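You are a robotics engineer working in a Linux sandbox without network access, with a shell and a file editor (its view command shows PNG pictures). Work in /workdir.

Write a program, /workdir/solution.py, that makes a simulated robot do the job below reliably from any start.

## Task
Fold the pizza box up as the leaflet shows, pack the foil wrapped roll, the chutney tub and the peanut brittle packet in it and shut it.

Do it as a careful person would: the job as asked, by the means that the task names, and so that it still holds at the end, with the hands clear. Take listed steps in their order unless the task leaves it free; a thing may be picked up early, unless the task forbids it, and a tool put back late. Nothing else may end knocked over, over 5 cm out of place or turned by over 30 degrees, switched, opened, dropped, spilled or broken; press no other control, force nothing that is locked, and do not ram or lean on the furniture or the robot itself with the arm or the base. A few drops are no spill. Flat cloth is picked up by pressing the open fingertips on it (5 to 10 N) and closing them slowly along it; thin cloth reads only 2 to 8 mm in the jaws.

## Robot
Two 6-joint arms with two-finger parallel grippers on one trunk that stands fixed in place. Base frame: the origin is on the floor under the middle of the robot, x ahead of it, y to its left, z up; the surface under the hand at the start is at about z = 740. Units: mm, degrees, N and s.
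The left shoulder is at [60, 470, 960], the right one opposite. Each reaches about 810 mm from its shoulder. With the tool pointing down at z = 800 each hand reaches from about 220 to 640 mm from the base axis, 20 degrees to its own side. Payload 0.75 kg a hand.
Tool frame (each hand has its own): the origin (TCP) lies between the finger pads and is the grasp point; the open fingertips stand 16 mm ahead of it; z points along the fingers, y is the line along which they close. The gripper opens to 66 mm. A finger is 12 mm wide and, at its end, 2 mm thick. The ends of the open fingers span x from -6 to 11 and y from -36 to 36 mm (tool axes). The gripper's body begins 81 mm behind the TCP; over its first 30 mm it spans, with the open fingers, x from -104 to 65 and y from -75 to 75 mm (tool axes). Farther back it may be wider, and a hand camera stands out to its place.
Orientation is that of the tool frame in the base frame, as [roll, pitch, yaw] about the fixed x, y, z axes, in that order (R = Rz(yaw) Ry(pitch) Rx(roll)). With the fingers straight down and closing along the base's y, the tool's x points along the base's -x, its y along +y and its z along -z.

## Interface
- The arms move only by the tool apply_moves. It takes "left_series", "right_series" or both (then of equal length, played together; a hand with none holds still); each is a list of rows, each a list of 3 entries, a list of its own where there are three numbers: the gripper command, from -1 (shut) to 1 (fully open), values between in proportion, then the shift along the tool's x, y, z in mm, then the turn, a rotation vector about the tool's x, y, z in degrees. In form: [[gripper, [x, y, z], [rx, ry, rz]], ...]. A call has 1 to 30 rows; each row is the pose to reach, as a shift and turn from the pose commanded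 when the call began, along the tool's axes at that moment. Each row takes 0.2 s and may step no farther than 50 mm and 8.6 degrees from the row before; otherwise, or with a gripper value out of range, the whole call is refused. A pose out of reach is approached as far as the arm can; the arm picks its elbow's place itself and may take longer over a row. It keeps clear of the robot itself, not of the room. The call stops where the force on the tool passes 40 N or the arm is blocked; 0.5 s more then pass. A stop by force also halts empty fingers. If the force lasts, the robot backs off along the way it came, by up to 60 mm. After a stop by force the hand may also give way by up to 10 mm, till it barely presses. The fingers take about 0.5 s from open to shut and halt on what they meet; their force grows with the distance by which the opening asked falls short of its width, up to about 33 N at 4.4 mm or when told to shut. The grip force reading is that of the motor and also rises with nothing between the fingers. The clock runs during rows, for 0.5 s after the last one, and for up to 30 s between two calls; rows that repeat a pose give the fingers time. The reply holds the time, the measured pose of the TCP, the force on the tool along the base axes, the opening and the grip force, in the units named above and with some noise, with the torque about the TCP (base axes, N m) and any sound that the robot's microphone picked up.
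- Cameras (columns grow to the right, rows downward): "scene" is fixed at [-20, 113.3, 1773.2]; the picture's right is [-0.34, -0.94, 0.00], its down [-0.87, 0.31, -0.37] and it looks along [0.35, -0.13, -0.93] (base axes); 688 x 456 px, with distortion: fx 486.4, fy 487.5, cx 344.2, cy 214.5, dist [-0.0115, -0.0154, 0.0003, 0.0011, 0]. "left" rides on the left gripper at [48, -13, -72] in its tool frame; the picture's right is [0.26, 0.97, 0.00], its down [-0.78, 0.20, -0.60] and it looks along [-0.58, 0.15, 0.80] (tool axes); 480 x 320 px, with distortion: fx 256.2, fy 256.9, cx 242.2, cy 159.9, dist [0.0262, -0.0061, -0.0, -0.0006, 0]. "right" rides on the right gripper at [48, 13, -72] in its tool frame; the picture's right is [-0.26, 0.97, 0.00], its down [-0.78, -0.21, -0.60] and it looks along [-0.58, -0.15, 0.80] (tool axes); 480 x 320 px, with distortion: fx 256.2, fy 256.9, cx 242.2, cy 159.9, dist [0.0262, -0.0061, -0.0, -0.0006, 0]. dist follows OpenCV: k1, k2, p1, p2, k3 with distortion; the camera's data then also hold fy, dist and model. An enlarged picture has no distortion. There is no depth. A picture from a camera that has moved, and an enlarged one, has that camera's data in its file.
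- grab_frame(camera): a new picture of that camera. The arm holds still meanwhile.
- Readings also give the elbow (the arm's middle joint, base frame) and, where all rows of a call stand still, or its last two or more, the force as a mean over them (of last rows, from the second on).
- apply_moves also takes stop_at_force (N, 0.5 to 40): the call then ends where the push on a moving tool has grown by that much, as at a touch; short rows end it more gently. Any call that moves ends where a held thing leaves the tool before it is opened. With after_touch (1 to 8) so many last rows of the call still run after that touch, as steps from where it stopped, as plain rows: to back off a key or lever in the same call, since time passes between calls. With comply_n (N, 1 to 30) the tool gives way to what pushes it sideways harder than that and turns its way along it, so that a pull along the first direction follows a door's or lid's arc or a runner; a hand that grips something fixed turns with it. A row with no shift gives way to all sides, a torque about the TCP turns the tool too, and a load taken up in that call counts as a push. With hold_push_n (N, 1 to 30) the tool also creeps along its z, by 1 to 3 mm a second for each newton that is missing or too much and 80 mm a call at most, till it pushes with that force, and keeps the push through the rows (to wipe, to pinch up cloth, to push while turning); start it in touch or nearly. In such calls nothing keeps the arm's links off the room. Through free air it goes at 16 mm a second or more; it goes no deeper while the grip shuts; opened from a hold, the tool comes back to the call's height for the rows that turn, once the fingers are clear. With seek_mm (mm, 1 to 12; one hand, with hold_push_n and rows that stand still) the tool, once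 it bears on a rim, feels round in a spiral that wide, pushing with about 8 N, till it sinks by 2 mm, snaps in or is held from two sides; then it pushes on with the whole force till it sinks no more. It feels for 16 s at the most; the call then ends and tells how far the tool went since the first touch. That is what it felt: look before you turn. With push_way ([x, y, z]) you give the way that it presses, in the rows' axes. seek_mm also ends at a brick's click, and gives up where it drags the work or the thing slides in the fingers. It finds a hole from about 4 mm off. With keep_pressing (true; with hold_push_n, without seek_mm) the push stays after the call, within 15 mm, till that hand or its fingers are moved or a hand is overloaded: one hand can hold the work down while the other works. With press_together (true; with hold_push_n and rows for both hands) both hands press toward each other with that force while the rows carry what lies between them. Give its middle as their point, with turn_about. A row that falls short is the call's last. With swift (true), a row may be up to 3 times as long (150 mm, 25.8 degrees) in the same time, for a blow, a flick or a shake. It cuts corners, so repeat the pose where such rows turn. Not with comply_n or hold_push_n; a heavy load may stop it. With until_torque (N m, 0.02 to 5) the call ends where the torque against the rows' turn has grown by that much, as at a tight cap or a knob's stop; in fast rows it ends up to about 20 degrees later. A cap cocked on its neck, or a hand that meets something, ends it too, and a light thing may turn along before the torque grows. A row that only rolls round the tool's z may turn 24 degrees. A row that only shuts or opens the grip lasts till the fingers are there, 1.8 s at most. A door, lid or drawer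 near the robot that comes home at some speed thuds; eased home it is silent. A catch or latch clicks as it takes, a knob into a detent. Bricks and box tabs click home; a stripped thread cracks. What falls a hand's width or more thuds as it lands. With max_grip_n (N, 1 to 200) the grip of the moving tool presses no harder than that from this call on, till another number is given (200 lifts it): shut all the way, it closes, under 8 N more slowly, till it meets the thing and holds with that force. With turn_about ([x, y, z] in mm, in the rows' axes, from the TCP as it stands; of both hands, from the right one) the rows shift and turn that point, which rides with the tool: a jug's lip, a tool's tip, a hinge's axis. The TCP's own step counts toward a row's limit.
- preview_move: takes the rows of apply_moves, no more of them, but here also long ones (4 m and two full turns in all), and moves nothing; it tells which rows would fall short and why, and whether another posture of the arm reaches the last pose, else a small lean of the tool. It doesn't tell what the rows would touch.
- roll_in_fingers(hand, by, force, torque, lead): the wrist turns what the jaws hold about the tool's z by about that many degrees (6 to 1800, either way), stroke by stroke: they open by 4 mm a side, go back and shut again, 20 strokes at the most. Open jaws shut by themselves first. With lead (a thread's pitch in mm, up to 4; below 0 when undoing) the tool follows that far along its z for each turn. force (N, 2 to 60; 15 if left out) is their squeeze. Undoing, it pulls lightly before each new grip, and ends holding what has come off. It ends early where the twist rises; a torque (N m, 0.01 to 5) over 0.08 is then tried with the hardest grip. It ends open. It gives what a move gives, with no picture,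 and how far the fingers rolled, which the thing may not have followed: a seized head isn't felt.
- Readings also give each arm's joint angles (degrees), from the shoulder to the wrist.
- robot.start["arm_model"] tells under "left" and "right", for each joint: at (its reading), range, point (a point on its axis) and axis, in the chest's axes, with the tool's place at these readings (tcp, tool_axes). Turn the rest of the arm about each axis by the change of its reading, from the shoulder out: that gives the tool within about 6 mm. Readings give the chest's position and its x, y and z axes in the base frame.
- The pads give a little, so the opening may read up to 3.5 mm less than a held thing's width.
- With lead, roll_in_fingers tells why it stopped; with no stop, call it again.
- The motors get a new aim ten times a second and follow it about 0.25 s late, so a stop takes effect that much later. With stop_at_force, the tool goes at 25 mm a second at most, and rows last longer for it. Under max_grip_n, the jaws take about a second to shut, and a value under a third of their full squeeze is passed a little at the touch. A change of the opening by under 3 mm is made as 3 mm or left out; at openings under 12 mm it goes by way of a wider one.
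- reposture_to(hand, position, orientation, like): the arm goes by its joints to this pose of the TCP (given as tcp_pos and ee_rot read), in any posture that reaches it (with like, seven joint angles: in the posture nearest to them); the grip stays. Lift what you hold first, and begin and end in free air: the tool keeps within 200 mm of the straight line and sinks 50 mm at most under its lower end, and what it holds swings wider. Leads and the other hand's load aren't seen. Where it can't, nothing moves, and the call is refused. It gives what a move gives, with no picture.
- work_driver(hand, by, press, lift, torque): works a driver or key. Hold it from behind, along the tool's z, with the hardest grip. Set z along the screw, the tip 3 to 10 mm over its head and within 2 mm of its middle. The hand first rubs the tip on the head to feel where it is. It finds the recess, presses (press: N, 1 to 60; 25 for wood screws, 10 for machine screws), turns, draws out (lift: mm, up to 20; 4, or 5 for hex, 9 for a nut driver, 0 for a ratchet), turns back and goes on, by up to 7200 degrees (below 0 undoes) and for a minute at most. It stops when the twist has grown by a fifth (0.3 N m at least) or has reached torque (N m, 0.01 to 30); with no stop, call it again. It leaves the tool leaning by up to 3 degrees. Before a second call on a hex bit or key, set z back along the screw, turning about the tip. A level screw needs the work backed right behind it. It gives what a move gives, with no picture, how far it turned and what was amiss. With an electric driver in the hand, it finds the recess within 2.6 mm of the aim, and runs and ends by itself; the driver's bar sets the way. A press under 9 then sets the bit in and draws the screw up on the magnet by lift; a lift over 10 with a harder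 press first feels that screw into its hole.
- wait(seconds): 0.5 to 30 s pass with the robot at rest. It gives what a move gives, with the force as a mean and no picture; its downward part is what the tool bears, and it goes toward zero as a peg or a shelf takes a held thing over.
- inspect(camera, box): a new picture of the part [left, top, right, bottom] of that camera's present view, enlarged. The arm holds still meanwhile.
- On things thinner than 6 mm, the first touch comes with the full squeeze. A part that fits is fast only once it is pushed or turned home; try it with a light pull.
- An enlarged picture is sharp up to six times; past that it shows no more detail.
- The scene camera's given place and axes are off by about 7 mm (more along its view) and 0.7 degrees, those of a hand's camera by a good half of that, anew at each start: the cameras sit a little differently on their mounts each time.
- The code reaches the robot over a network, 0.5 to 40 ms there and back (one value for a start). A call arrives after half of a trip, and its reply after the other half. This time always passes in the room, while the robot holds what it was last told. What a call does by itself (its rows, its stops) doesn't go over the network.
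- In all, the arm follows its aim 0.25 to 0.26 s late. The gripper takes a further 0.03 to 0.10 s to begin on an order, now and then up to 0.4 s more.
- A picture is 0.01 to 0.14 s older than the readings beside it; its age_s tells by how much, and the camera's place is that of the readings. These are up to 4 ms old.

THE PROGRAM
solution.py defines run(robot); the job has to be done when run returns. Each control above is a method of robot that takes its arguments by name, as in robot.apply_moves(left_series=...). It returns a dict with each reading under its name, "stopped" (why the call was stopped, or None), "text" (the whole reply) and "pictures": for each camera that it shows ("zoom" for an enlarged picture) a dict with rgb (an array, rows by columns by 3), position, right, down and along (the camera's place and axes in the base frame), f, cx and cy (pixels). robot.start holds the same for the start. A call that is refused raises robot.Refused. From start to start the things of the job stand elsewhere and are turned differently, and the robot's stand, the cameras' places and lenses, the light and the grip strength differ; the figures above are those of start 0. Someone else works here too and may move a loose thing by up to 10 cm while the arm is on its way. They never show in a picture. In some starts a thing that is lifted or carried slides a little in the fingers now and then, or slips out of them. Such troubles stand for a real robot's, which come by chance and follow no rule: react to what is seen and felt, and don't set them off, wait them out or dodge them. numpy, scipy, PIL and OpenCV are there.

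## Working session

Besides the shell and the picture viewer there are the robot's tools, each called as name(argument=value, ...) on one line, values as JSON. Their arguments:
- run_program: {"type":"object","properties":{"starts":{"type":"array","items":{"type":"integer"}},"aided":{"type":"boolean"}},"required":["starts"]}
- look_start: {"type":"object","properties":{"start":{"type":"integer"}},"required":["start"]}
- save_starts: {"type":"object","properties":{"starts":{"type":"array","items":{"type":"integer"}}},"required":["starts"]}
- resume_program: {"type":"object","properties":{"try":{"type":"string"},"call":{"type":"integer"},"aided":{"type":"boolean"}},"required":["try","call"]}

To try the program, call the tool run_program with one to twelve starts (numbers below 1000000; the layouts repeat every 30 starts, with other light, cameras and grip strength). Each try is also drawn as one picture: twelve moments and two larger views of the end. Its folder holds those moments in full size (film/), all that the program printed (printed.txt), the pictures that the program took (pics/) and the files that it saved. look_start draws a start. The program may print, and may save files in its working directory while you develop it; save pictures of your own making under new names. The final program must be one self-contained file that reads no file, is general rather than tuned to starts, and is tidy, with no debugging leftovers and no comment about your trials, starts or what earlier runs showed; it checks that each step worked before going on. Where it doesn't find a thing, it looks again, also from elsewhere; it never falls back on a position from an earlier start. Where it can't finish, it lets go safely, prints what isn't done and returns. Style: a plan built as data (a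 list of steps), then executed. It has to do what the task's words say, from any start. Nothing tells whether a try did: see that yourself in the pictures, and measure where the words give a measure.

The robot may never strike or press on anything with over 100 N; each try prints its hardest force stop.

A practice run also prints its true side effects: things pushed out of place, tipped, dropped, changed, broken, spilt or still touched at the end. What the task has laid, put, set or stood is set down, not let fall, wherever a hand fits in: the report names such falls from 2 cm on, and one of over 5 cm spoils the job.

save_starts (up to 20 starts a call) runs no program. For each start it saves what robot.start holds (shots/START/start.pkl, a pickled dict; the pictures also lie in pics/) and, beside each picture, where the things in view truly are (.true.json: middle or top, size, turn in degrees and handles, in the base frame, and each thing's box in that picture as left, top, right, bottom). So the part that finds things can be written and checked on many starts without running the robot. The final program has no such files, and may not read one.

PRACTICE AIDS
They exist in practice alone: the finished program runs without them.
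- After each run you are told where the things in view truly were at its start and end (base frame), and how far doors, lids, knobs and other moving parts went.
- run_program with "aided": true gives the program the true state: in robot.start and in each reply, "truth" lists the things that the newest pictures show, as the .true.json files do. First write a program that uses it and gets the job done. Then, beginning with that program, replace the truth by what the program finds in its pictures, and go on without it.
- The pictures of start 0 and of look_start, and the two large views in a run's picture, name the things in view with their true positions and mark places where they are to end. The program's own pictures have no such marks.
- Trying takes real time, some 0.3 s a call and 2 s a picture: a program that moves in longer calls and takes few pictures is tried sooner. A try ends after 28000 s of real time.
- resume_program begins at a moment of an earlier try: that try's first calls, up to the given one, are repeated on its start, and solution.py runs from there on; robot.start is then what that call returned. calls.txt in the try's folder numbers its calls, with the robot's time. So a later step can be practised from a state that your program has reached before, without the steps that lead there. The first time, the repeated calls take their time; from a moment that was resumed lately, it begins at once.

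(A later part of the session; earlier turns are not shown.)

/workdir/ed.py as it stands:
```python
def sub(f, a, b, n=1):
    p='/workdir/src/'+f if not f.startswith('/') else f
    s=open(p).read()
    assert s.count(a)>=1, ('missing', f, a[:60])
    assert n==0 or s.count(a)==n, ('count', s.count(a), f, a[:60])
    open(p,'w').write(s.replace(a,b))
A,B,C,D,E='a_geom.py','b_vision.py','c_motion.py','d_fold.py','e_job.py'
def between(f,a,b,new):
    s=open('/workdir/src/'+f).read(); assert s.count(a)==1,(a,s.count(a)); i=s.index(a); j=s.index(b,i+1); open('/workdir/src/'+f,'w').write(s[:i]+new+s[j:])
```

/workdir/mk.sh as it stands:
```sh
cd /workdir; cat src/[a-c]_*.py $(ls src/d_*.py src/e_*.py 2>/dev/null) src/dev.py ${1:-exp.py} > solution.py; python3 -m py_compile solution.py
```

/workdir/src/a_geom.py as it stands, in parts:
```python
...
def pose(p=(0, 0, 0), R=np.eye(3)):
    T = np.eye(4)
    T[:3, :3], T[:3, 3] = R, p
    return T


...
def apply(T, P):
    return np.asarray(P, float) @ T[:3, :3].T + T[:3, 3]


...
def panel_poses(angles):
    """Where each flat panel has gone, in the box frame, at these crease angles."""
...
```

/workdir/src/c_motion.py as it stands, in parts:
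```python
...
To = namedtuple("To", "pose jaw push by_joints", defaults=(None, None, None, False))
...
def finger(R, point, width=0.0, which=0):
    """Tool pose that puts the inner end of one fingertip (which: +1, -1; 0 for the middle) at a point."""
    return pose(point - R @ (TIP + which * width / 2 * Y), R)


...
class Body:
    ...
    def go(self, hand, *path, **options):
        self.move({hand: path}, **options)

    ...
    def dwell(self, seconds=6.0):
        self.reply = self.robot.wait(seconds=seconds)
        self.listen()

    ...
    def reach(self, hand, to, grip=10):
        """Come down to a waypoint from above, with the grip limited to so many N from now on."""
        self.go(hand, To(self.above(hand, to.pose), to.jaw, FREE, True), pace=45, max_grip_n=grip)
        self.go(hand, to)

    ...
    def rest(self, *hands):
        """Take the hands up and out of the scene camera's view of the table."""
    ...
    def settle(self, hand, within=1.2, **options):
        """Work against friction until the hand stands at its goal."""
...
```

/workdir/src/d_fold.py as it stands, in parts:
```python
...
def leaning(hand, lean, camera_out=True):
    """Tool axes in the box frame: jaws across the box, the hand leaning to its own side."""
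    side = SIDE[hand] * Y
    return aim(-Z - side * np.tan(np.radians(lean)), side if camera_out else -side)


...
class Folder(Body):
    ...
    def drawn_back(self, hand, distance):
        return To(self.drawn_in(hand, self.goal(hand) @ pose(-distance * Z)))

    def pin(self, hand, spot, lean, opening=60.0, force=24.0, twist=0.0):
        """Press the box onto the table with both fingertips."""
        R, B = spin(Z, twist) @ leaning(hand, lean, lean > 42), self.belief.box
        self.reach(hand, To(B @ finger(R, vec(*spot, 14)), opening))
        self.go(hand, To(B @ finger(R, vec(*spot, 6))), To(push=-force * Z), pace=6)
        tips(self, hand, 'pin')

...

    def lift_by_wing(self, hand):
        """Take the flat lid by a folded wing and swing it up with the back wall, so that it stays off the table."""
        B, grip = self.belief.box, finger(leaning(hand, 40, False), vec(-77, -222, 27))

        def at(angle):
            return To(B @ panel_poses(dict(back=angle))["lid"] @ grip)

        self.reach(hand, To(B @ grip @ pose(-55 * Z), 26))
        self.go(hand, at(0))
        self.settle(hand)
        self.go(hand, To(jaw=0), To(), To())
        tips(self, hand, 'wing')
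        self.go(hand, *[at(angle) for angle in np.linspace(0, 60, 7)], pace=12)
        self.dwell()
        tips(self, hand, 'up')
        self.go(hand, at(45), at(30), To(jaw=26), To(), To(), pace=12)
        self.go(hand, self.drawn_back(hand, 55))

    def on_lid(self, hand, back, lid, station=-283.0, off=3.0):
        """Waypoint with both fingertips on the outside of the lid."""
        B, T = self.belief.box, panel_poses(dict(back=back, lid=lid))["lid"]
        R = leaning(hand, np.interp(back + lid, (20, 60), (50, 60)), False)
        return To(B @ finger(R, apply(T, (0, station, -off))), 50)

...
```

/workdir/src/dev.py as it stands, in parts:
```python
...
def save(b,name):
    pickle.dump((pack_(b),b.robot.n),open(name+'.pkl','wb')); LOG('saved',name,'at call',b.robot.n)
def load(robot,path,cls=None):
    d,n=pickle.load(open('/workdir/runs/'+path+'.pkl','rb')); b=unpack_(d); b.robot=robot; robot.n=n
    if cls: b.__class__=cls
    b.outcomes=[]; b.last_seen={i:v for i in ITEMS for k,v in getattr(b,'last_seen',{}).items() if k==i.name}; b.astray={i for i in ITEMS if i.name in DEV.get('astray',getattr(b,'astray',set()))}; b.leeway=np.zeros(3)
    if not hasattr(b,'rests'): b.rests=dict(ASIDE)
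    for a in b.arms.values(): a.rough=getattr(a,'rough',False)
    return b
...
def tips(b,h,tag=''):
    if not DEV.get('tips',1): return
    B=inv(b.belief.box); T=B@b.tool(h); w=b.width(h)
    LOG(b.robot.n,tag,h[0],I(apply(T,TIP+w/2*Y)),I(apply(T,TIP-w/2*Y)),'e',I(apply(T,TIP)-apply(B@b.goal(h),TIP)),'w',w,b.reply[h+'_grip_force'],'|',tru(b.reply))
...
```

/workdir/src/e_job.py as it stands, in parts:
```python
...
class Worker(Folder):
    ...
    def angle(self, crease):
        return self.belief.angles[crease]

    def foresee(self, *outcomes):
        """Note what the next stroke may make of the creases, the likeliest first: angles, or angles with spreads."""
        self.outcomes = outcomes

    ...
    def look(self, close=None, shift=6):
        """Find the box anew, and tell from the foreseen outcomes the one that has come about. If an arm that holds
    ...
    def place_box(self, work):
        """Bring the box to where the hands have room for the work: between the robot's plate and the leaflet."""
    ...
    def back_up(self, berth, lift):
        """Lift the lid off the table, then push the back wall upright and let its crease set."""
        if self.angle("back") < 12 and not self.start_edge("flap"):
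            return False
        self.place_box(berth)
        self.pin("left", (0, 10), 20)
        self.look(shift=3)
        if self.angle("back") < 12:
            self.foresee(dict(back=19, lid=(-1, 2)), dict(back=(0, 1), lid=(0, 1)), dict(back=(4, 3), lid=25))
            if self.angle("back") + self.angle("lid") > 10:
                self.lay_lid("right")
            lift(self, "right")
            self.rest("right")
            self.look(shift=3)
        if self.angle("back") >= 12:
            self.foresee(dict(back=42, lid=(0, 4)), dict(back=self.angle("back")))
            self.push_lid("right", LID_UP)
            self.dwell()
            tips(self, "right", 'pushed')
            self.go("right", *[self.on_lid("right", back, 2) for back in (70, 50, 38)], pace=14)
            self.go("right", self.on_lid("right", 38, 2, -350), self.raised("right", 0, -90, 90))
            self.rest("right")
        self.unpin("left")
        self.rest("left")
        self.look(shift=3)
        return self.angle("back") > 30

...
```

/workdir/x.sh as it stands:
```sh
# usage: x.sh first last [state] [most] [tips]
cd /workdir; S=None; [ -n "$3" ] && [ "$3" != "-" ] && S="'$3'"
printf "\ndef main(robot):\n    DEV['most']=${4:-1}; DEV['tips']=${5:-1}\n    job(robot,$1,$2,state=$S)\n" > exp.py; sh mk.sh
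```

```bash
cd /workdir && cut -c1-150 runs/140_start186/log.txt
```

```text
== 17.1 fold the back wall up (call 474, 0s)
481 grip 52.0 r -2,-297,1 -2,-344,-2 e -2,-4,-1 w 47.9 12.2 | 375,62,741 0 t0 ns=90 fs=90 inner=87 nbe=84 fbe=81 
482 18 47.2 r -1,-296,2 -1,-340,16 e -1,-5,-1 w 46.4 11.4 | 375,62,742 0 t0 flap=25 
489 look 98/96 377,67,0 e1,-1,0 ns=90 fs=90 front=90/90 top=90/92 inner=90/87 nfe=90/90 ffe=90/90 nbe=85 fbe=85 flap=8/8
497 grip 51.2 r 2,-291,1 2,-341,-1 e 2,0,-2 w 50.0 10.6 | 376,69,741 1 t0 flap=8 
498 31 47.4 r 3,-295,2 2,-333,24 e 3,-3,-2 w 43.7 6.0 | 376,69,742 1 t0 flap=46 
505 look 98/95 377,72,0 e1,-1,-1 flap=21/20
508 pin l -32,11,2 27,11,2 e -3,1,-4 w 59.4 0.0 | 376,73,741 1 t0 front=90 top=92 nfe=90 ffe=90 
509 look 97 377,72,0 e1,-1,-1 ns=90/90 fs=90/90 nbe=85/84 fbe=85/81
515 under r -1,-283,47 -1,-329,0 e -1,-1,-2 w 65.7 0.0 | flap=20 
517 flap r -1,-312,46 -1,-313,45 e -1,2,0 w 2.1 19.9 | lid=5 flap=34 
519 up r -2,-191,206 -2,-194,206 e -2,1,-3 w 2.1 20.4 | 375,72,741 0 t0 top=89 inner=90 lid=9 nbe=87 fbe=87 flap=28 
523 look 96 43 87 377,71,0 e2,-1,-1 top=90/89 inner=90/90 back=21/21 nbe=85/86 fbe=85/85
527 pushed r 25,-73,195 -26,-73,195 e 0,-1,-2 w 50.8 0.2 | 375,72,741 1 t0 back=88 nbe=90 flap=21 
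528 pushed r 26,-72,195 -25,-73,195 e 1,0,-2 w 50.8 0.0 | 
535 look 96 96 36 377,71,0 e2,-1,-1 back=39
== 18.1 lay the lid back on the table (call 535, 1190s)
538 pin l -33,11,3 27,11,3 e -3,1,-3 w 59.6 0.0 | back=38 lid=-0 nbe=86 fbe=85 
539 look 95 377,71,0 e2,-1,-1 back=39/38
544 flat r 20,-167,2 -25,-167,2 e -3,-2,-4 w 44.9 0.6 | 375,72,741 0 t0 back=0 
552 look 97 96 50 377,71,-0 e1,-1,-0 back=1
== 19.1 fold the near wing in (call 552, 1243s)
557 grip 51.6 r -124,-240,-1 -80,-239,1 e -8,0,-1 w 44.7 9.3 | 371,72,742 0 t1 
558 18 45.9 r -119,-239,15 -77,-238,2 e -8,1,-1 w 43.9 13.0 | 374,72,743 0 t1 nw=24 
565 look 99/96 384,72,-0 e1,-1,-0 nw=6
570 grip 51.1 r -120,-242,-1 -71,-242,1 e -2,-2,-2 w 48.7 12.7 | 383,72,743 0 t1 nw=7 
571 28 46.7 r -112,-241,22 -74,-241,2 e -4,-1,-2 w 42.8 8.2 | 385,73,744 -1 t1 nw=41 
578 look 98/90 390,73,-0 e1,-1,-0 nw=19
585 look 97 378,62,-0 e2,-1,-0
588 pin l -10,-190,4 35,-191,4 e -2,0,-2 w 44.9 0.1 | 376,63,744 0 t2 top=87 inner=92 back=2 nw=18 
589 look 98 378,62,-0 e2,-1,-0 back=1/2 nw=19/18
594 start r -116,-252,3 -51,-252,7 e 1,0,-1 w 65.9 0.0 | 
596 over r -52,-248,15 -15,-248,18 e -3,4,1 w 36.5 1.9 | 376,64,744 0 t2 nw=156 
606 look 98/93 86/77 86/77 99/78 378,62,0 e2,-1,0 nw=91
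== 20.1 fold the far wing in (call 606, 1369s)
614 grip 51.6 r 75,-241,1 120,-241,-2 e 4,-1,-1 w 45.6 12.0 | 376,63,743 1 t1 nw=92 
615 18 45.9 r 69,-244,1 106,-245,13 e -2,-4,-3 w 38.2 0.0 | 373,62,743 -1 t1 fw=5 
622 look 97/96 97/96 373,60,-1 e2,-2,-0
631 grip 51.5 r 77,-240,1 121,-240,-2 e 5,0,-1 w 44.1 9.9 | 372,61,743 -1 t1 
632 22 45.4 r 70,-243,2 108,-244,17 e 0,-4,-2 w 40.7 6.5 | 371,61,743 -3 t1 fw=30 
639 look 97/97 370,59,-3 e2,-2,-1 fw=8
647 grip 50.9 r 69,-242,1 116,-243,-1 e -1,-2,-2 w 47.0 12.2 | 368,61,744 -3 t1 fw=11 
648 31 44.5 r 69,-244,2 103,-245,22 e -1,-4,-2 w 39.9 3.3 | 367,61,743 -4 t1 fw=42 
655 look 98/97 367,60,-4 e2,-2,-0 fw=17
658 pin l -39,-190,4 6,-190,4 e -2,0,-2 w 44.9 0.0 | 365,62,744 -4 t1 fw=18 
659 look 98 368,61,-4 e3,-1,-0 fw=18/18 nw=92/92
664 start r 52,-252,7 118,-252,2 e 1,0,-1 w 65.9 0.1 | 
666 over r 17,-254,16 53,-255,14 e 5,-2,0 w 35.3 1.3 | 366,62,744 -4 t1 fw=159 
676 look 97/93 88/73 88/73 88/73 368,61,-4 e2,-1,-0 top=90/87 inner=90/92 fw=95
== 21.1 fold the flap in (call 676, 1513s)
679 pin l -24,-185,4 21,-185,4 e -1,0,-2 w 45.1 0.1 | fw=94 
680 look 98 368,61,-5 e2,-1,-1 fw=95/94
685 start r 2,-280,43 1,-333,7 e 2,1,0 w 64.0 0.5 | flap=24 
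687 over r 3,-265,52 3,-295,31 e 3,-2,-1 w 36.3 1.0 | flap=101 
697 look 97/97 92/97 92/97 97/97 367,61,-4 e1,-1,-0 flap=59/58
== 22.1 press the tabs home again (call 697, 1565s)
704 18 l 31,83,53 -35,83,53 e -2,0,-1 w 65.7 0.0 | 366,62,741 -4 t0 
705 23 l 31,82,53 -35,83,53 e -2,-1,-1 w 65.9 0.0 | 
706 28 l 31,82,53 -35,82,53 e -2,-1,-1 w 65.9 0.0 | 
707 33 l 31,82,53 -35,83,53 e -2,-1,-1 w 65.9 0.0 | top=89 
708 38 l 31,82,52 -35,82,53 e -2,-1,-1 w 65.9 0.1 | inner=89 
709 pressed l 31,82,52 -35,82,52 e -2,-1,-2 w 65.9 0.0 | top=94 inner=87 
713 look 96 367,61,-4 e1,-1,-0 top=90/92 inner=90/87
== 23.1 raise the back wall again (call 713, 1598s)
722 look 98 372,43,0 e1,-1,0 top=90/90
725 pin l -33,12,2 27,11,2 e -3,1,-4 w 60.1 0.2 | 371,44,741 0 t0 top=90 inner=89 
726 look 98 372,43,0 e1,-1,0 inner=90/89
733 wing r -75,-222,27 -77,-222,27 e 1,0,0 w 2.3 10.7 | 371,45,741 0 t0 flap=58 
735 up r -76,-133,129 -78,-133,129 e 0,-1,-2 w 2.3 10.9 | lid=3 nw=89 
740 look 97 96 98 97 90 372,43,0 e1,-2,0 back=4/5
744 look 97 372,43,0 e1,-2,0 nw=92/89
== 23.2 raise the back wall again (call 744, 1668s)
747 pin l -32,13,3 28,12,2 e -2,2,-3 w 60.1 0.1 | back=5 lid=-1 
748 look 97 372,43,0 e1,-2,0
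754 wing r -75,-221,29 -77,-221,29 e 1,1,2 w 2.3 11.1 | 
756 up r -76,-131,131 -78,-131,131 e 0,1,-1 w 2.3 10.8 | 371,45,742 0 t0 lid=1 nbe=88 
761 look 97 96 97 97 94 372,43,0 e1,-2,0
765 look 97 373,43,0 e2,-2,0 fbe=87
== 23.3 raise the back wall again (call 765, 1722s)
768 pin l -33,12,3 27,11,3 e -3,2,-3 w 60.1 0.2 | 371,45,741 0 t0 lid=-1 nbe=86 
769 look 97 373,43,0 e2,-2,0
776 wing r -75,-220,28 -77,-220,28 e 1,2,1 w 2.3 9.7 | 
778 up r -76,-133,129 -78,-133,129 e 0,-1,-3 w 2.3 9.2 | lid=4 
783 look 96 95 97 96 92 373,43,0 e2,-2,0
787 look 97 373,43,0 e1,-1,0
FAILED raise the back wall again it did not come out right
END sim 1776.9 real 364 cpu 13
```

```bash
cd /workdir; cat > exp.py <<'E'
def main(robot):
    DEV['most']=4; DEV['tips']=1
    w=load(robot,'140_start186/s23',Worker); hand='right'
    w.place_box('lid'); w.pin('left',(0,10),20); w.look(shift=3); save(w,'pinned')
    B=w.belief.box
    def at(angle):
        p=apply(panel_poses(dict(back=angle))['lid'],(-77,-222,27))
        return To(B@finger(leaning(hand,np.interp(angle,(0,90),(40,-10)),False),p))
    for top,dw in((75,6),(90,6),(93,25)):
        a=max(0,w.angle('back'))
        w.reach(hand,To(at(a).pose@pose(-55*Z),26)); w.go(hand,at(a)); w.settle(hand); w.go(hand,To(jaw=0),To(),To()); tips(w,hand,'wing')
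        w.go(hand,*[at(x) for x in np.linspace(a,top,9)],pace=12); w.dwell(dw); tips(w,hand,'up')
        w.go(hand,at(70),at(55),at(45),To(jaw=26),To(),To(),pace=12); w.go(hand,w.drawn_back(hand,55))
        w.foresee(*[dict(back=b,lid=(0,4)) for b in(5,18,30,42)])
        w.rest(hand); w.look(shift=3); tips(w,'left','rest')
E
sh mk.sh
```

```text
(no output)
```

resume_program(try="140_start186", call=713, aided=true)

```text
start 186: the program ran to its end; ended at 1749 s after 51 calls; force stops 0; side effects: snack box is still touched; picture: runs/141_start186/film.png
truly, at the start (base frame, mm): pizza box middle [445.0, -153.0, 741.0], turned 171.0 degrees; foil wrapped roll middle [532.0, 95.0, 752.0], turned 56.0 degrees; pizza box inside top [445.0, -154.0, 743.0], turned 171.0 degrees; chutney tub middle [352.0, 74.0, 752.0], turned -47.0 degrees; peanut brittle packet middle [390.0, 207.0, 749.0], turned -50.0 degrees; pizza box right side middle [339.0, -137.0, 741.0], turned to -0.0 degrees (shut 90.0, open 0.0); pizza box right front ear middle [356.0, -25.0, 741.0], turned to -0.0 degrees (shut 90.0, open 0.0); pizza box right back ear middle [322.0, -247.0, 741.0], turned to 0.0 degrees (shut 90.0, open 0.0); pizza box front wall middle [462.0, -42.0, 741.0], turned to -0.0 degrees (shut 90.0, open 0.0); pizza box back wall middle [428.0, -264.0, 741.0], turned to -0.0 degrees (shut 90.0, open 0.0); pizza box wall top middle [466.0, -13.0, 741.0], turned to -0.0 degrees (shut 90.0, open 0.0); pizza box inner wall middle [471.0, 15.0, 741.0], turned to -0.0 degrees (shut 90.0, open 0.0); pizza box left side middle [551.0, -169.0, 741.0], turned to -0.0 degrees (shut 90.0, open 0.0); pizza box right lid wing middle [316.0, -358.0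, 741.0], turned to 0.0 degrees (shut 90.0, open 0.0); pizza box left front ear middle [568.0, -58.0, 741.0], turned to -0.0 degrees (shut 90.0, open 0.0); pizza box left back ear middle [534.0, -279.0, 741.0], turned to 0.0 degrees (shut 90.0, open 0.0)
truly, at the end (base frame, mm): pizza box middle [369.0, 45.0, 741.0], turned 180.0 degrees; foil wrapped roll middle [537.0, 209.0, 752.0], turned 0.0 degrees; pizza box inside top [369.0, 43.0, 743.0], turned 180.0 degrees; chutney tub middle [284.0, 216.0, 752.0], turned -46.0 degrees; peanut brittle packet middle [392.0, 226.0, 749.0], turned -90.0 degrees; pizza box inner wall middle [370.0, 125.0, 767.0], turned to 89.3 degrees (shut 90.0, open 0.0); pizza box front wall middle [370.0, 132.0, 767.0], turned to 89.4 degrees (shut 90.0, open 0.0); pizza box wall top middle [370.0, 128.0, 793.0], turned to 89.9 degrees (shut 90.0, open 0.0); pizza box right side middle [288.0, 45.0, 767.0], turned to 89.5 degrees (shut 90.0, open 0.0); pizza box left side middle [451.0, 45.0, 767.0], turned to 89.3 degrees (shut 90.0, open 0.0); pizza box right back ear middle [316.0, -40.0, 767.0], turned to 86.1 degrees (shut 90.0, open 0.0); pizza box left back ear middle [423.0, -41.0, 767.0], turned to 85.8 degrees (shut 90.0, open 0.0); pizza box back wall middle [369.0, -61.0, 759.0], turned to 42.7 degrees (shut 90.0, open 0.0); pizza box lid middle [369.0, -123.0, 845.0], turned to 15.3 degrees (shut 90.0, open 0.0); pizza box right lid wing middle [292.0, -107.0, 859.0], turned to 89.3 degrees (shut 90.0, open 0.0); pizza box left lid wing middle [445.0, -108.0, 859.0], turned to 93.6 degrees (shut 90.0, open 0.0)
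truly, parts that move: pizza box right side turns from 90 (shut) to 0 (open) degrees: -0 at the start, -0 to 89.7 on the way, 89.5 at the end; pizza box right front ear turns from 90 (shut) to 0 (open) degrees: -0 at the start, -0 to -0 on the way, -0 at the end; pizza box right back ear turns from 90 (shut) to 0 (open) degrees: 0 at the start, 0 to 90.1 on the way, 86.1 at the end; pizza box front wall turns from 90 (shut) to 0 (open) degrees: -0 at the start, -0 to 90.5 on the way, 89.4 at the end; pizza box back wall turns from 90 (shut) to 0 (open) degrees: -0 at the start, -0 to 90.5 on the way, 42.7 at the end; pizza box wall top turns from 90 (shut) to 0 (open) degrees: -0 at the start, -0 to 93.7 on the way, 89.9 at the end; pizza box inner wall turns from 90 (shut) to 0 (open) degrees: -0 at the start, -0 to 92.2 on the way, 89.3 at the end; pizza box left side turns from 90 (shut) to 0 (open) degrees: -0 at the start, -0 to 89.7 on the way, 89.3 at the end
```

```bash
cd /workdir && cut -c1-150 runs/141_start186/log.txt
```

```text
723 look 99 370,43,-0 e1,0,-0 ns=90 fs=90 front=90/89 top=90/90 inner=90 nfe=90 ffe=90 nbe=85 fbe=86 fw=95 nw=92 flap=59/58
726 pin l -33,13,2 27,12,2 e -3,3,-4 w 60.1 0.2 | 369,43,741 0 t0 ns=90 fs=90 front=89 top=90 inner=89 back=2 nbe=86 fbe=84 fw=94 nw=91 
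727 look 96 370,42,-0 e1,-1,-0 ns=90/90 fs=90/90 inner=90/89 back=1/2 nbe=85/86 fbe=86/84 fw=95/94 nw=92/91
saved pinned at call 727
732 wing r -76,-220,30 -78,-220,30 e 0,2,0 w 2.3 11.2 | 369,44,741 0 t0 flap=58 
734 up r -76,-97,135 -79,-97,135 e -1,-1,-4 w 2.3 11.3 | back=72 nbe=88 fbe=88 
739 look 97 97 97 97 97 42 370,43,-0 e1,-1,-0 back=13/15 nw=92/88
739 rest l -33,13,3 27,12,2 e -3,3,-4 w 60.1 0.4 | back=15 nbe=86 fbe=85 nw=88 
745 wing r -76,-213,55 -78,-213,55 e 0,1,-1 w 2.3 11.4 | lid=-2 nw=90 
747 up r -75,-64,137 -78,-64,137 e 1,-3,0 w 2.3 11.2 | back=90 lid=-4 nbe=90 fbe=90 flap=48 
752 look 96 97 93 97 98 371,44,-0 e2,0,-0 back=37/39 lid=2/-0
752 rest l -33,13,3 27,12,3 e -3,4,-3 w 60.1 0.2 | back=39 lid=-0 nbe=86 fbe=86 
757 wing r -77,-180,103 -77,-180,103 e 0,1,0 w 0.0 26.2 | 369,45,741 0 t0 back=46 lid=22 flap=81 
759 up r -77,-55,134 -77,-55,134 e 0,0,-2 w 0.0 25.8 | back=89 lid=27 nbe=90 fbe=90 flap=58 
764 look 46 28 48 36 96 46 96 96 371,43,-1 e2,-2,-1 back=45/43 lid=12/15
764 rest l -33,13,2 27,13,2 e -2,4,-4 w 60.1 0.2 | back=43 lid=15 nbe=86 fbe=86 
END sim 1749.4 real 90 cpu 3
```

```bash
cd /workdir; PYTHONPATH=. python3 - <<'E'
from ed import *
between(D,'    def lift_by_wing(self, hand):','    def on_lid(self','''    def lift_by_wing(self, hand):
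        """Take the flat lid by a folded wing and swing it up with the back wall, so that it stays off the table."""
        def at(angle):
            grip = apply(panel_poses(dict(back=angle))["lid"], (-77, -222, 27))
            return To(self.belief.box @ finger(leaning(hand, 40 - 0.75 * angle, False), grip))

        self.reach(hand, To(at(0).pose @ pose(-55 * Z), 26))
        self.go(hand, at(0))
        self.settle(hand)
        self.go(hand, To(jaw=0), To(), To())
        tips(self, hand, 'wing')
        self.go(hand, *map(at, range(0, 81, 10)), pace=12)
        self.dwell()
        tips(self, hand, 'up')
        self.go(hand, at(65), at(50), at(35), To(jaw=26), To(), To(), pace=12)
        self.go(hand, self.drawn_back(hand, 55))

''')
sub(E,'dict(back=19, lid=(-1, 2))','dict(back=21, lid=(-1, 2))')
E
sh x.sh 23 28 140_start186/s23 9 1
```

```text
(no output)
```

resume_program(try="140_start186", call=713, aided=true)

```text
start 186: the program ran to its end; ended at 1938 s after 154 calls; force stops 0; side effects: none; picture: runs/142_start186/film.png
truly, at the start (base frame, mm): pizza box middle [445.0, -153.0, 741.0], turned 171.0 degrees; foil wrapped roll middle [532.0, 95.0, 752.0], turned 56.0 degrees; pizza box inside top [445.0, -154.0, 743.0], turned 171.0 degrees; chutney tub middle [352.0, 74.0, 752.0], turned -47.0 degrees; peanut brittle packet middle [390.0, 207.0, 749.0], turned -50.0 degrees; pizza box right side middle [339.0, -137.0, 741.0], turned to -0.0 degrees (shut 90.0, open 0.0); pizza box right front ear middle [356.0, -25.0, 741.0], turned to -0.0 degrees (shut 90.0, open 0.0); pizza box right back ear middle [322.0, -247.0, 741.0], turned to 0.0 degrees (shut 90.0, open 0.0); pizza box front wall middle [462.0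, -42.0, 741.0], turned to -0.0 degrees (shut 90.0, open 0.0); pizza box back wall middle [428.0, -264.0, 741.0], turned to -0.0 degrees (shut 90.0, open 0.0); pizza box wall top middle [466.0, -13.0, 741.0], turned to -0.0 degrees (shut 90.0, open 0.0); pizza box inner wall middle [471.0, 15.0, 741.0], turned to -0.0 degrees (shut 90.0, open 0.0); pizza box left side middle [551.0, -169.0, 741.0], turned to -0.0 degrees (shut 90.0, open 0.0); pizza box right lid wing middle [316.0, -358.0, 741.0], turned to 0.0 degrees (shut 90.0, open 0.0); pizza box left front ear middle [568.0, -58.0, 741.0], turned to -0.0 degrees (shut 90.0, open 0.0); pizza box left back ear middle [534.0, -279.0, 741.0], turned to 0.0 degrees (shut 90.0, open 0.0)
truly, at the end (base frame, mm): pizza box wall top middle [370.0, 131.0, 792.0], turned to 92.9 degrees (shut 90.0, open 0.0); pizza box front wall middle [370.0, 134.0, 767.0], turned to 89.5 degrees (shut 90.0, open 0.0); pizza box inner wall middle [370.0, 127.0, 767.0], turned to 87.5 degrees (shut 90.0, open 0.0)
truly, parts that move: pizza box right side turns from 90 (shut) to 0 (open) degrees: -0 at the start, -0 to 89.7 on the way, 89.6 at the end; pizza box right front ear turns from 90 (shut) to 0 (open) degrees: -0 at the start, -0 to 89.6 on the way, 89.6 at the end; pizza box right back ear turns from 90 (shut) to 0 (open) degrees: 0 at the start, 0 to 90 on the way, 89.4 at the end; pizza box front wall turns from 90 (shut) to 0 (open) degrees: -0 at the start, -0 to 90.5 on the way, 89.5 at the end; pizza box back wall turns from 90 (shut) to 0 (open) degrees: -0 at the start, -0 to 90.5 on the way, 87.5 at the end; pizza box wall top turns from 90 (shut) to 0 (open) degrees: -0 at the start, -0 to 92.9 on the way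, 92.9 at the end; pizza box inner wall turns from 90 (shut) to 0 (open) degrees: -0 at the start, -0 to 90 on the way, 87.5 at the end; pizza box left side turns from 90 (shut) to 0 (open) degrees: -0 at the start, -0 to 89.7 on the way, 89.6 at the end
```

```bash
cd /workdir && cut -c1-150 runs/142_start186/log.txt; echo; awk '/^== 25.1/,0' runs/132_start186/log.txt | cut -c1-150
```

```text
== 23.1 raise the back wall again (call 713, 0s)
723 look 98 371,45,0 e2,-1,0 ns=90 fs=90 front=90/89 top=90/90 inner=90 nfe=90 ffe=90 nbe=85 fbe=86 fw=95 nw=92 flap=59/58
726 pin l -33,13,3 27,13,2 e -3,3,-3 w 60.1 0.0 | 370,46,741 0 t0 ns=90 fs=90 front=89 top=90 inner=89 back=2 nbe=86 fbe=84 fw=94 nw=91 
727 look 97 371,45,0 e1,-1,0 ns=90/90 fs=90/90 inner=90/89 back=1/2 nbe=85/86 fbe=86/84 fw=95/94 nw=92/91
734 wing r -77,-223,27 -79,-223,27 e -1,-1,0 w 2.3 10.8 | lid=-2 nw=89 flap=58 
736 up r -76,-87,138 -78,-87,138 e 0,-3,-2 w 2.3 11.1 | back=76 lid=3 nbe=89 fbe=89 
741 look 98 36 93 371,45,-0 e1,-1,-0 back=21/22 nw=92/89
745 pushed r 23,-73,195 -26,-73,195 e -2,-1,-2 w 49.4 0.1 | back=89 lid=8 
746 pushed r 24,-73,196 -26,-72,196 e -1,0,-1 w 49.4 0.1 | 
753 look 96 96 372,44,-0 e2,-1,-0 back=39
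== 24.1 pack the foil wrapped roll (call 753, 1702s)
758 spot f 535,203 d3,5,-0 true 537,209,752
760 lowered l 165,136,5 164,194,5 e -1,0,-1 w 57.1 0.0 | 370,45,741 0 t0 back=39 ffe=90 nbe=86 fbe=86 
761 took l 164,148,1 163,183,1 e -2,0,-5 w 34.9 5.7 | 
765 down l 1,-58,9 1,-23,9 e 1,0,2 w 34.9 5.4 | lid=-0 
771 look 95 372,44,-0 e2,-1,-0
774 spot f 372,4 d4,-1,-0 true 376,4,755
== 25.1 pack the chutney tub (call 775, 1748s)
779 spot c 286,215 d0,-1,0 true 284,216,752
782 lowered l -88,203,5 -88,137,5 e -1,0,-1 w 65.9 0.1 | 
783 took l -89,194,4 -88,148,5 e -1,1,-2 w 46.4 3.6 | 
788 down l 34,46,7 34,0,7 e -2,-1,-1 w 46.4 3.4 | 
793 look 95 372,44,-0 e2,-1,-0
796 spot c 408,68 d0,-4,0 true 406,67,755
== 26.1 pack the peanut brittle packet (call 797, 1782s)
801 spot p 394,225 d-1,2,-1 true 392,226,749
805 lowered l -12,185,6 51,184,6 e -1,2,-1 w 62.4 0.1 | 
806 took l 0,185,5 40,184,5 e 0,2,-2 w 39.9 4.0 | 
808 down l -54,24,8 -14,24,8 e 1,0,0 w 39.9 4.3 | 
814 look 95 372,44,-0 e2,-1,-0
817 spot p 337,68 d4,-11,1 true 337,66,752
== 27.1 shut the lid (call 818, 1823s)
822 rim l -28,76,55 28,76,55 e 0,0,-1 w 55.9 0.1 | nfe=90 
823 look 96 372,44,-0 e2,-1,-0 back=39/39 nfe=90/90 ffe=90/90
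828 pushed r 23,-15,94 -27,-15,94 e -2,1,2 w 49.4 0.1 | back=90 lid=61 nbe=90 
831 look 98 45 50 43 57 38 52 372,45,-0 e2,0,-0 back=91/90 lid=63/62 nbe=85/90 fbe=87/90
833 take l 1,88,98 1,35,104 e 1,0,0 w 52.7 0.0 | lid=67 fbe=90 
837 (72, 120) l 2,68,73 2,44,92 e 2,5,-3 w 30.9 1.3 | 371,45,741 0 t0 back=88 lid=76 flap=107 
838 (76, 117, 26) l 2,71,65 2,46,84 e 2,5,-2 w 31.3 2.8 | lid=78 flap=104 
839 (80, 110, 22) l 2,75,58 3,49,75 e 2,5,-2 w 31.3 2.5 | lid=82 flap=96 
841 press l -1,88,53 -1,38,53 e -1,3,-3 w 50.4 0.7 | 370,47,741 0 t0 lid=92 flap=88 
851 look 94/98 56/75 76/78 85/81 96/76 372,46,0 e2,-1,0 back=88 lid=92 flap=88
== 28.1 press the shut box's tabs home (call 851, 1906s)
858 18 l 29,83,53 -34,82,53 e -2,-1,-1 w 63.4 0.2 | 
859 23 l 29,82,53 -34,82,53 e -2,-1,-1 w 63.4 0.9 | flap=86 
860 28 l 29,81,53 -34,81,53 e -2,-2,-1 w 63.4 0.3 | 
861 33 l 29,81,52 -34,81,52 e -2,-3,-2 w 63.4 0.5 | 
862 38 l 29,81,52 -34,81,52 e -2,-3,-2 w 63.4 0.2 | top=92 
863 pressed l 29,81,52 -34,81,52 e -2,-3,-2 w 63.4 0.1 | 
867 look 91 86 76 372,46,-0 e2,-1,-0 top=90/93
DONE call 867
END sim 1938.0 real 178 cpu 8

== 25.1 shut the lid (call 750, 1646s)
753 rim l -28,76,55 27,76,55 e -1,0,-1 w 55.6 0.0 | 
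754 look 95 372,42,-0 e2,-1,-0 back=38/39
759 pushed r 24,-15,94 -26,-14,94 e -1,2,2 w 50.0 0.1 | 370,44,741 0 t0 back=90 lid=61 nbe=90 
762 look 98 46 51 37 52 371,43,-0 e1,-1,-0 back=91/90 lid=64/62 nbe=85/90 fbe=86/90 nw=94/90
764 take l -1,88,98 0,36,104 e -1,0,0 w 52.7 0.0 | 370,43,741 0 t0 lid=67 fbe=90 
768 (72, 120) l 2,68,74 2,45,92 e 2,5,-2 w 29.6 1.8 | 371,44,741 0 t0 lid=74 flap=110 
769 (76, 117, 26) l 3,72,65 3,46,85 e 3,5,-1 w 33.0 0.8 | lid=78 flap=104 
770 (80, 110, 22) l 3,76,58 3,48,76 e 3,5,-1 w 33.2 2.4 | lid=81 flap=95 
772 press l -1,88,52 0,38,52 e 0,3,-4 w 50.2 0.4 | 370,46,741 0 t0 back=89 lid=92 flap=88 
782 look 96/99 56/75 85/82 98/88 372,45,0 e2,-1,0 lid=92 flap=88
== 26.1 press the shut box's tabs home (call 782, 1728s)
789 18 l 31,84,53 -33,84,53 e -1,0,-1 w 64.3 0.1 | 
790 23 l 31,84,53 -33,84,53 e -1,0,-1 w 64.3 0.0 | flap=86 
791 28 l 31,83,53 -33,83,53 e -1,0,-1 w 64.3 0.0 | 
792 33 l 31,83,53 -33,83,53 e -1,-1,-1 w 64.3 0.0 | top=91 
793 pressed l 31,83,52 -33,83,53 e -1,-1,-1 w 64.3 0.1 | inner=89 
797 look 94 90 79 372,45,0 e2,-1,0 top=90/92 back=88
DONE call 797
END sim 1757.6 real 839 cpu 35
```

```bash
cd /workdir; sh x.sh 0 28 - 9 1
```

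```text
(no output)
```

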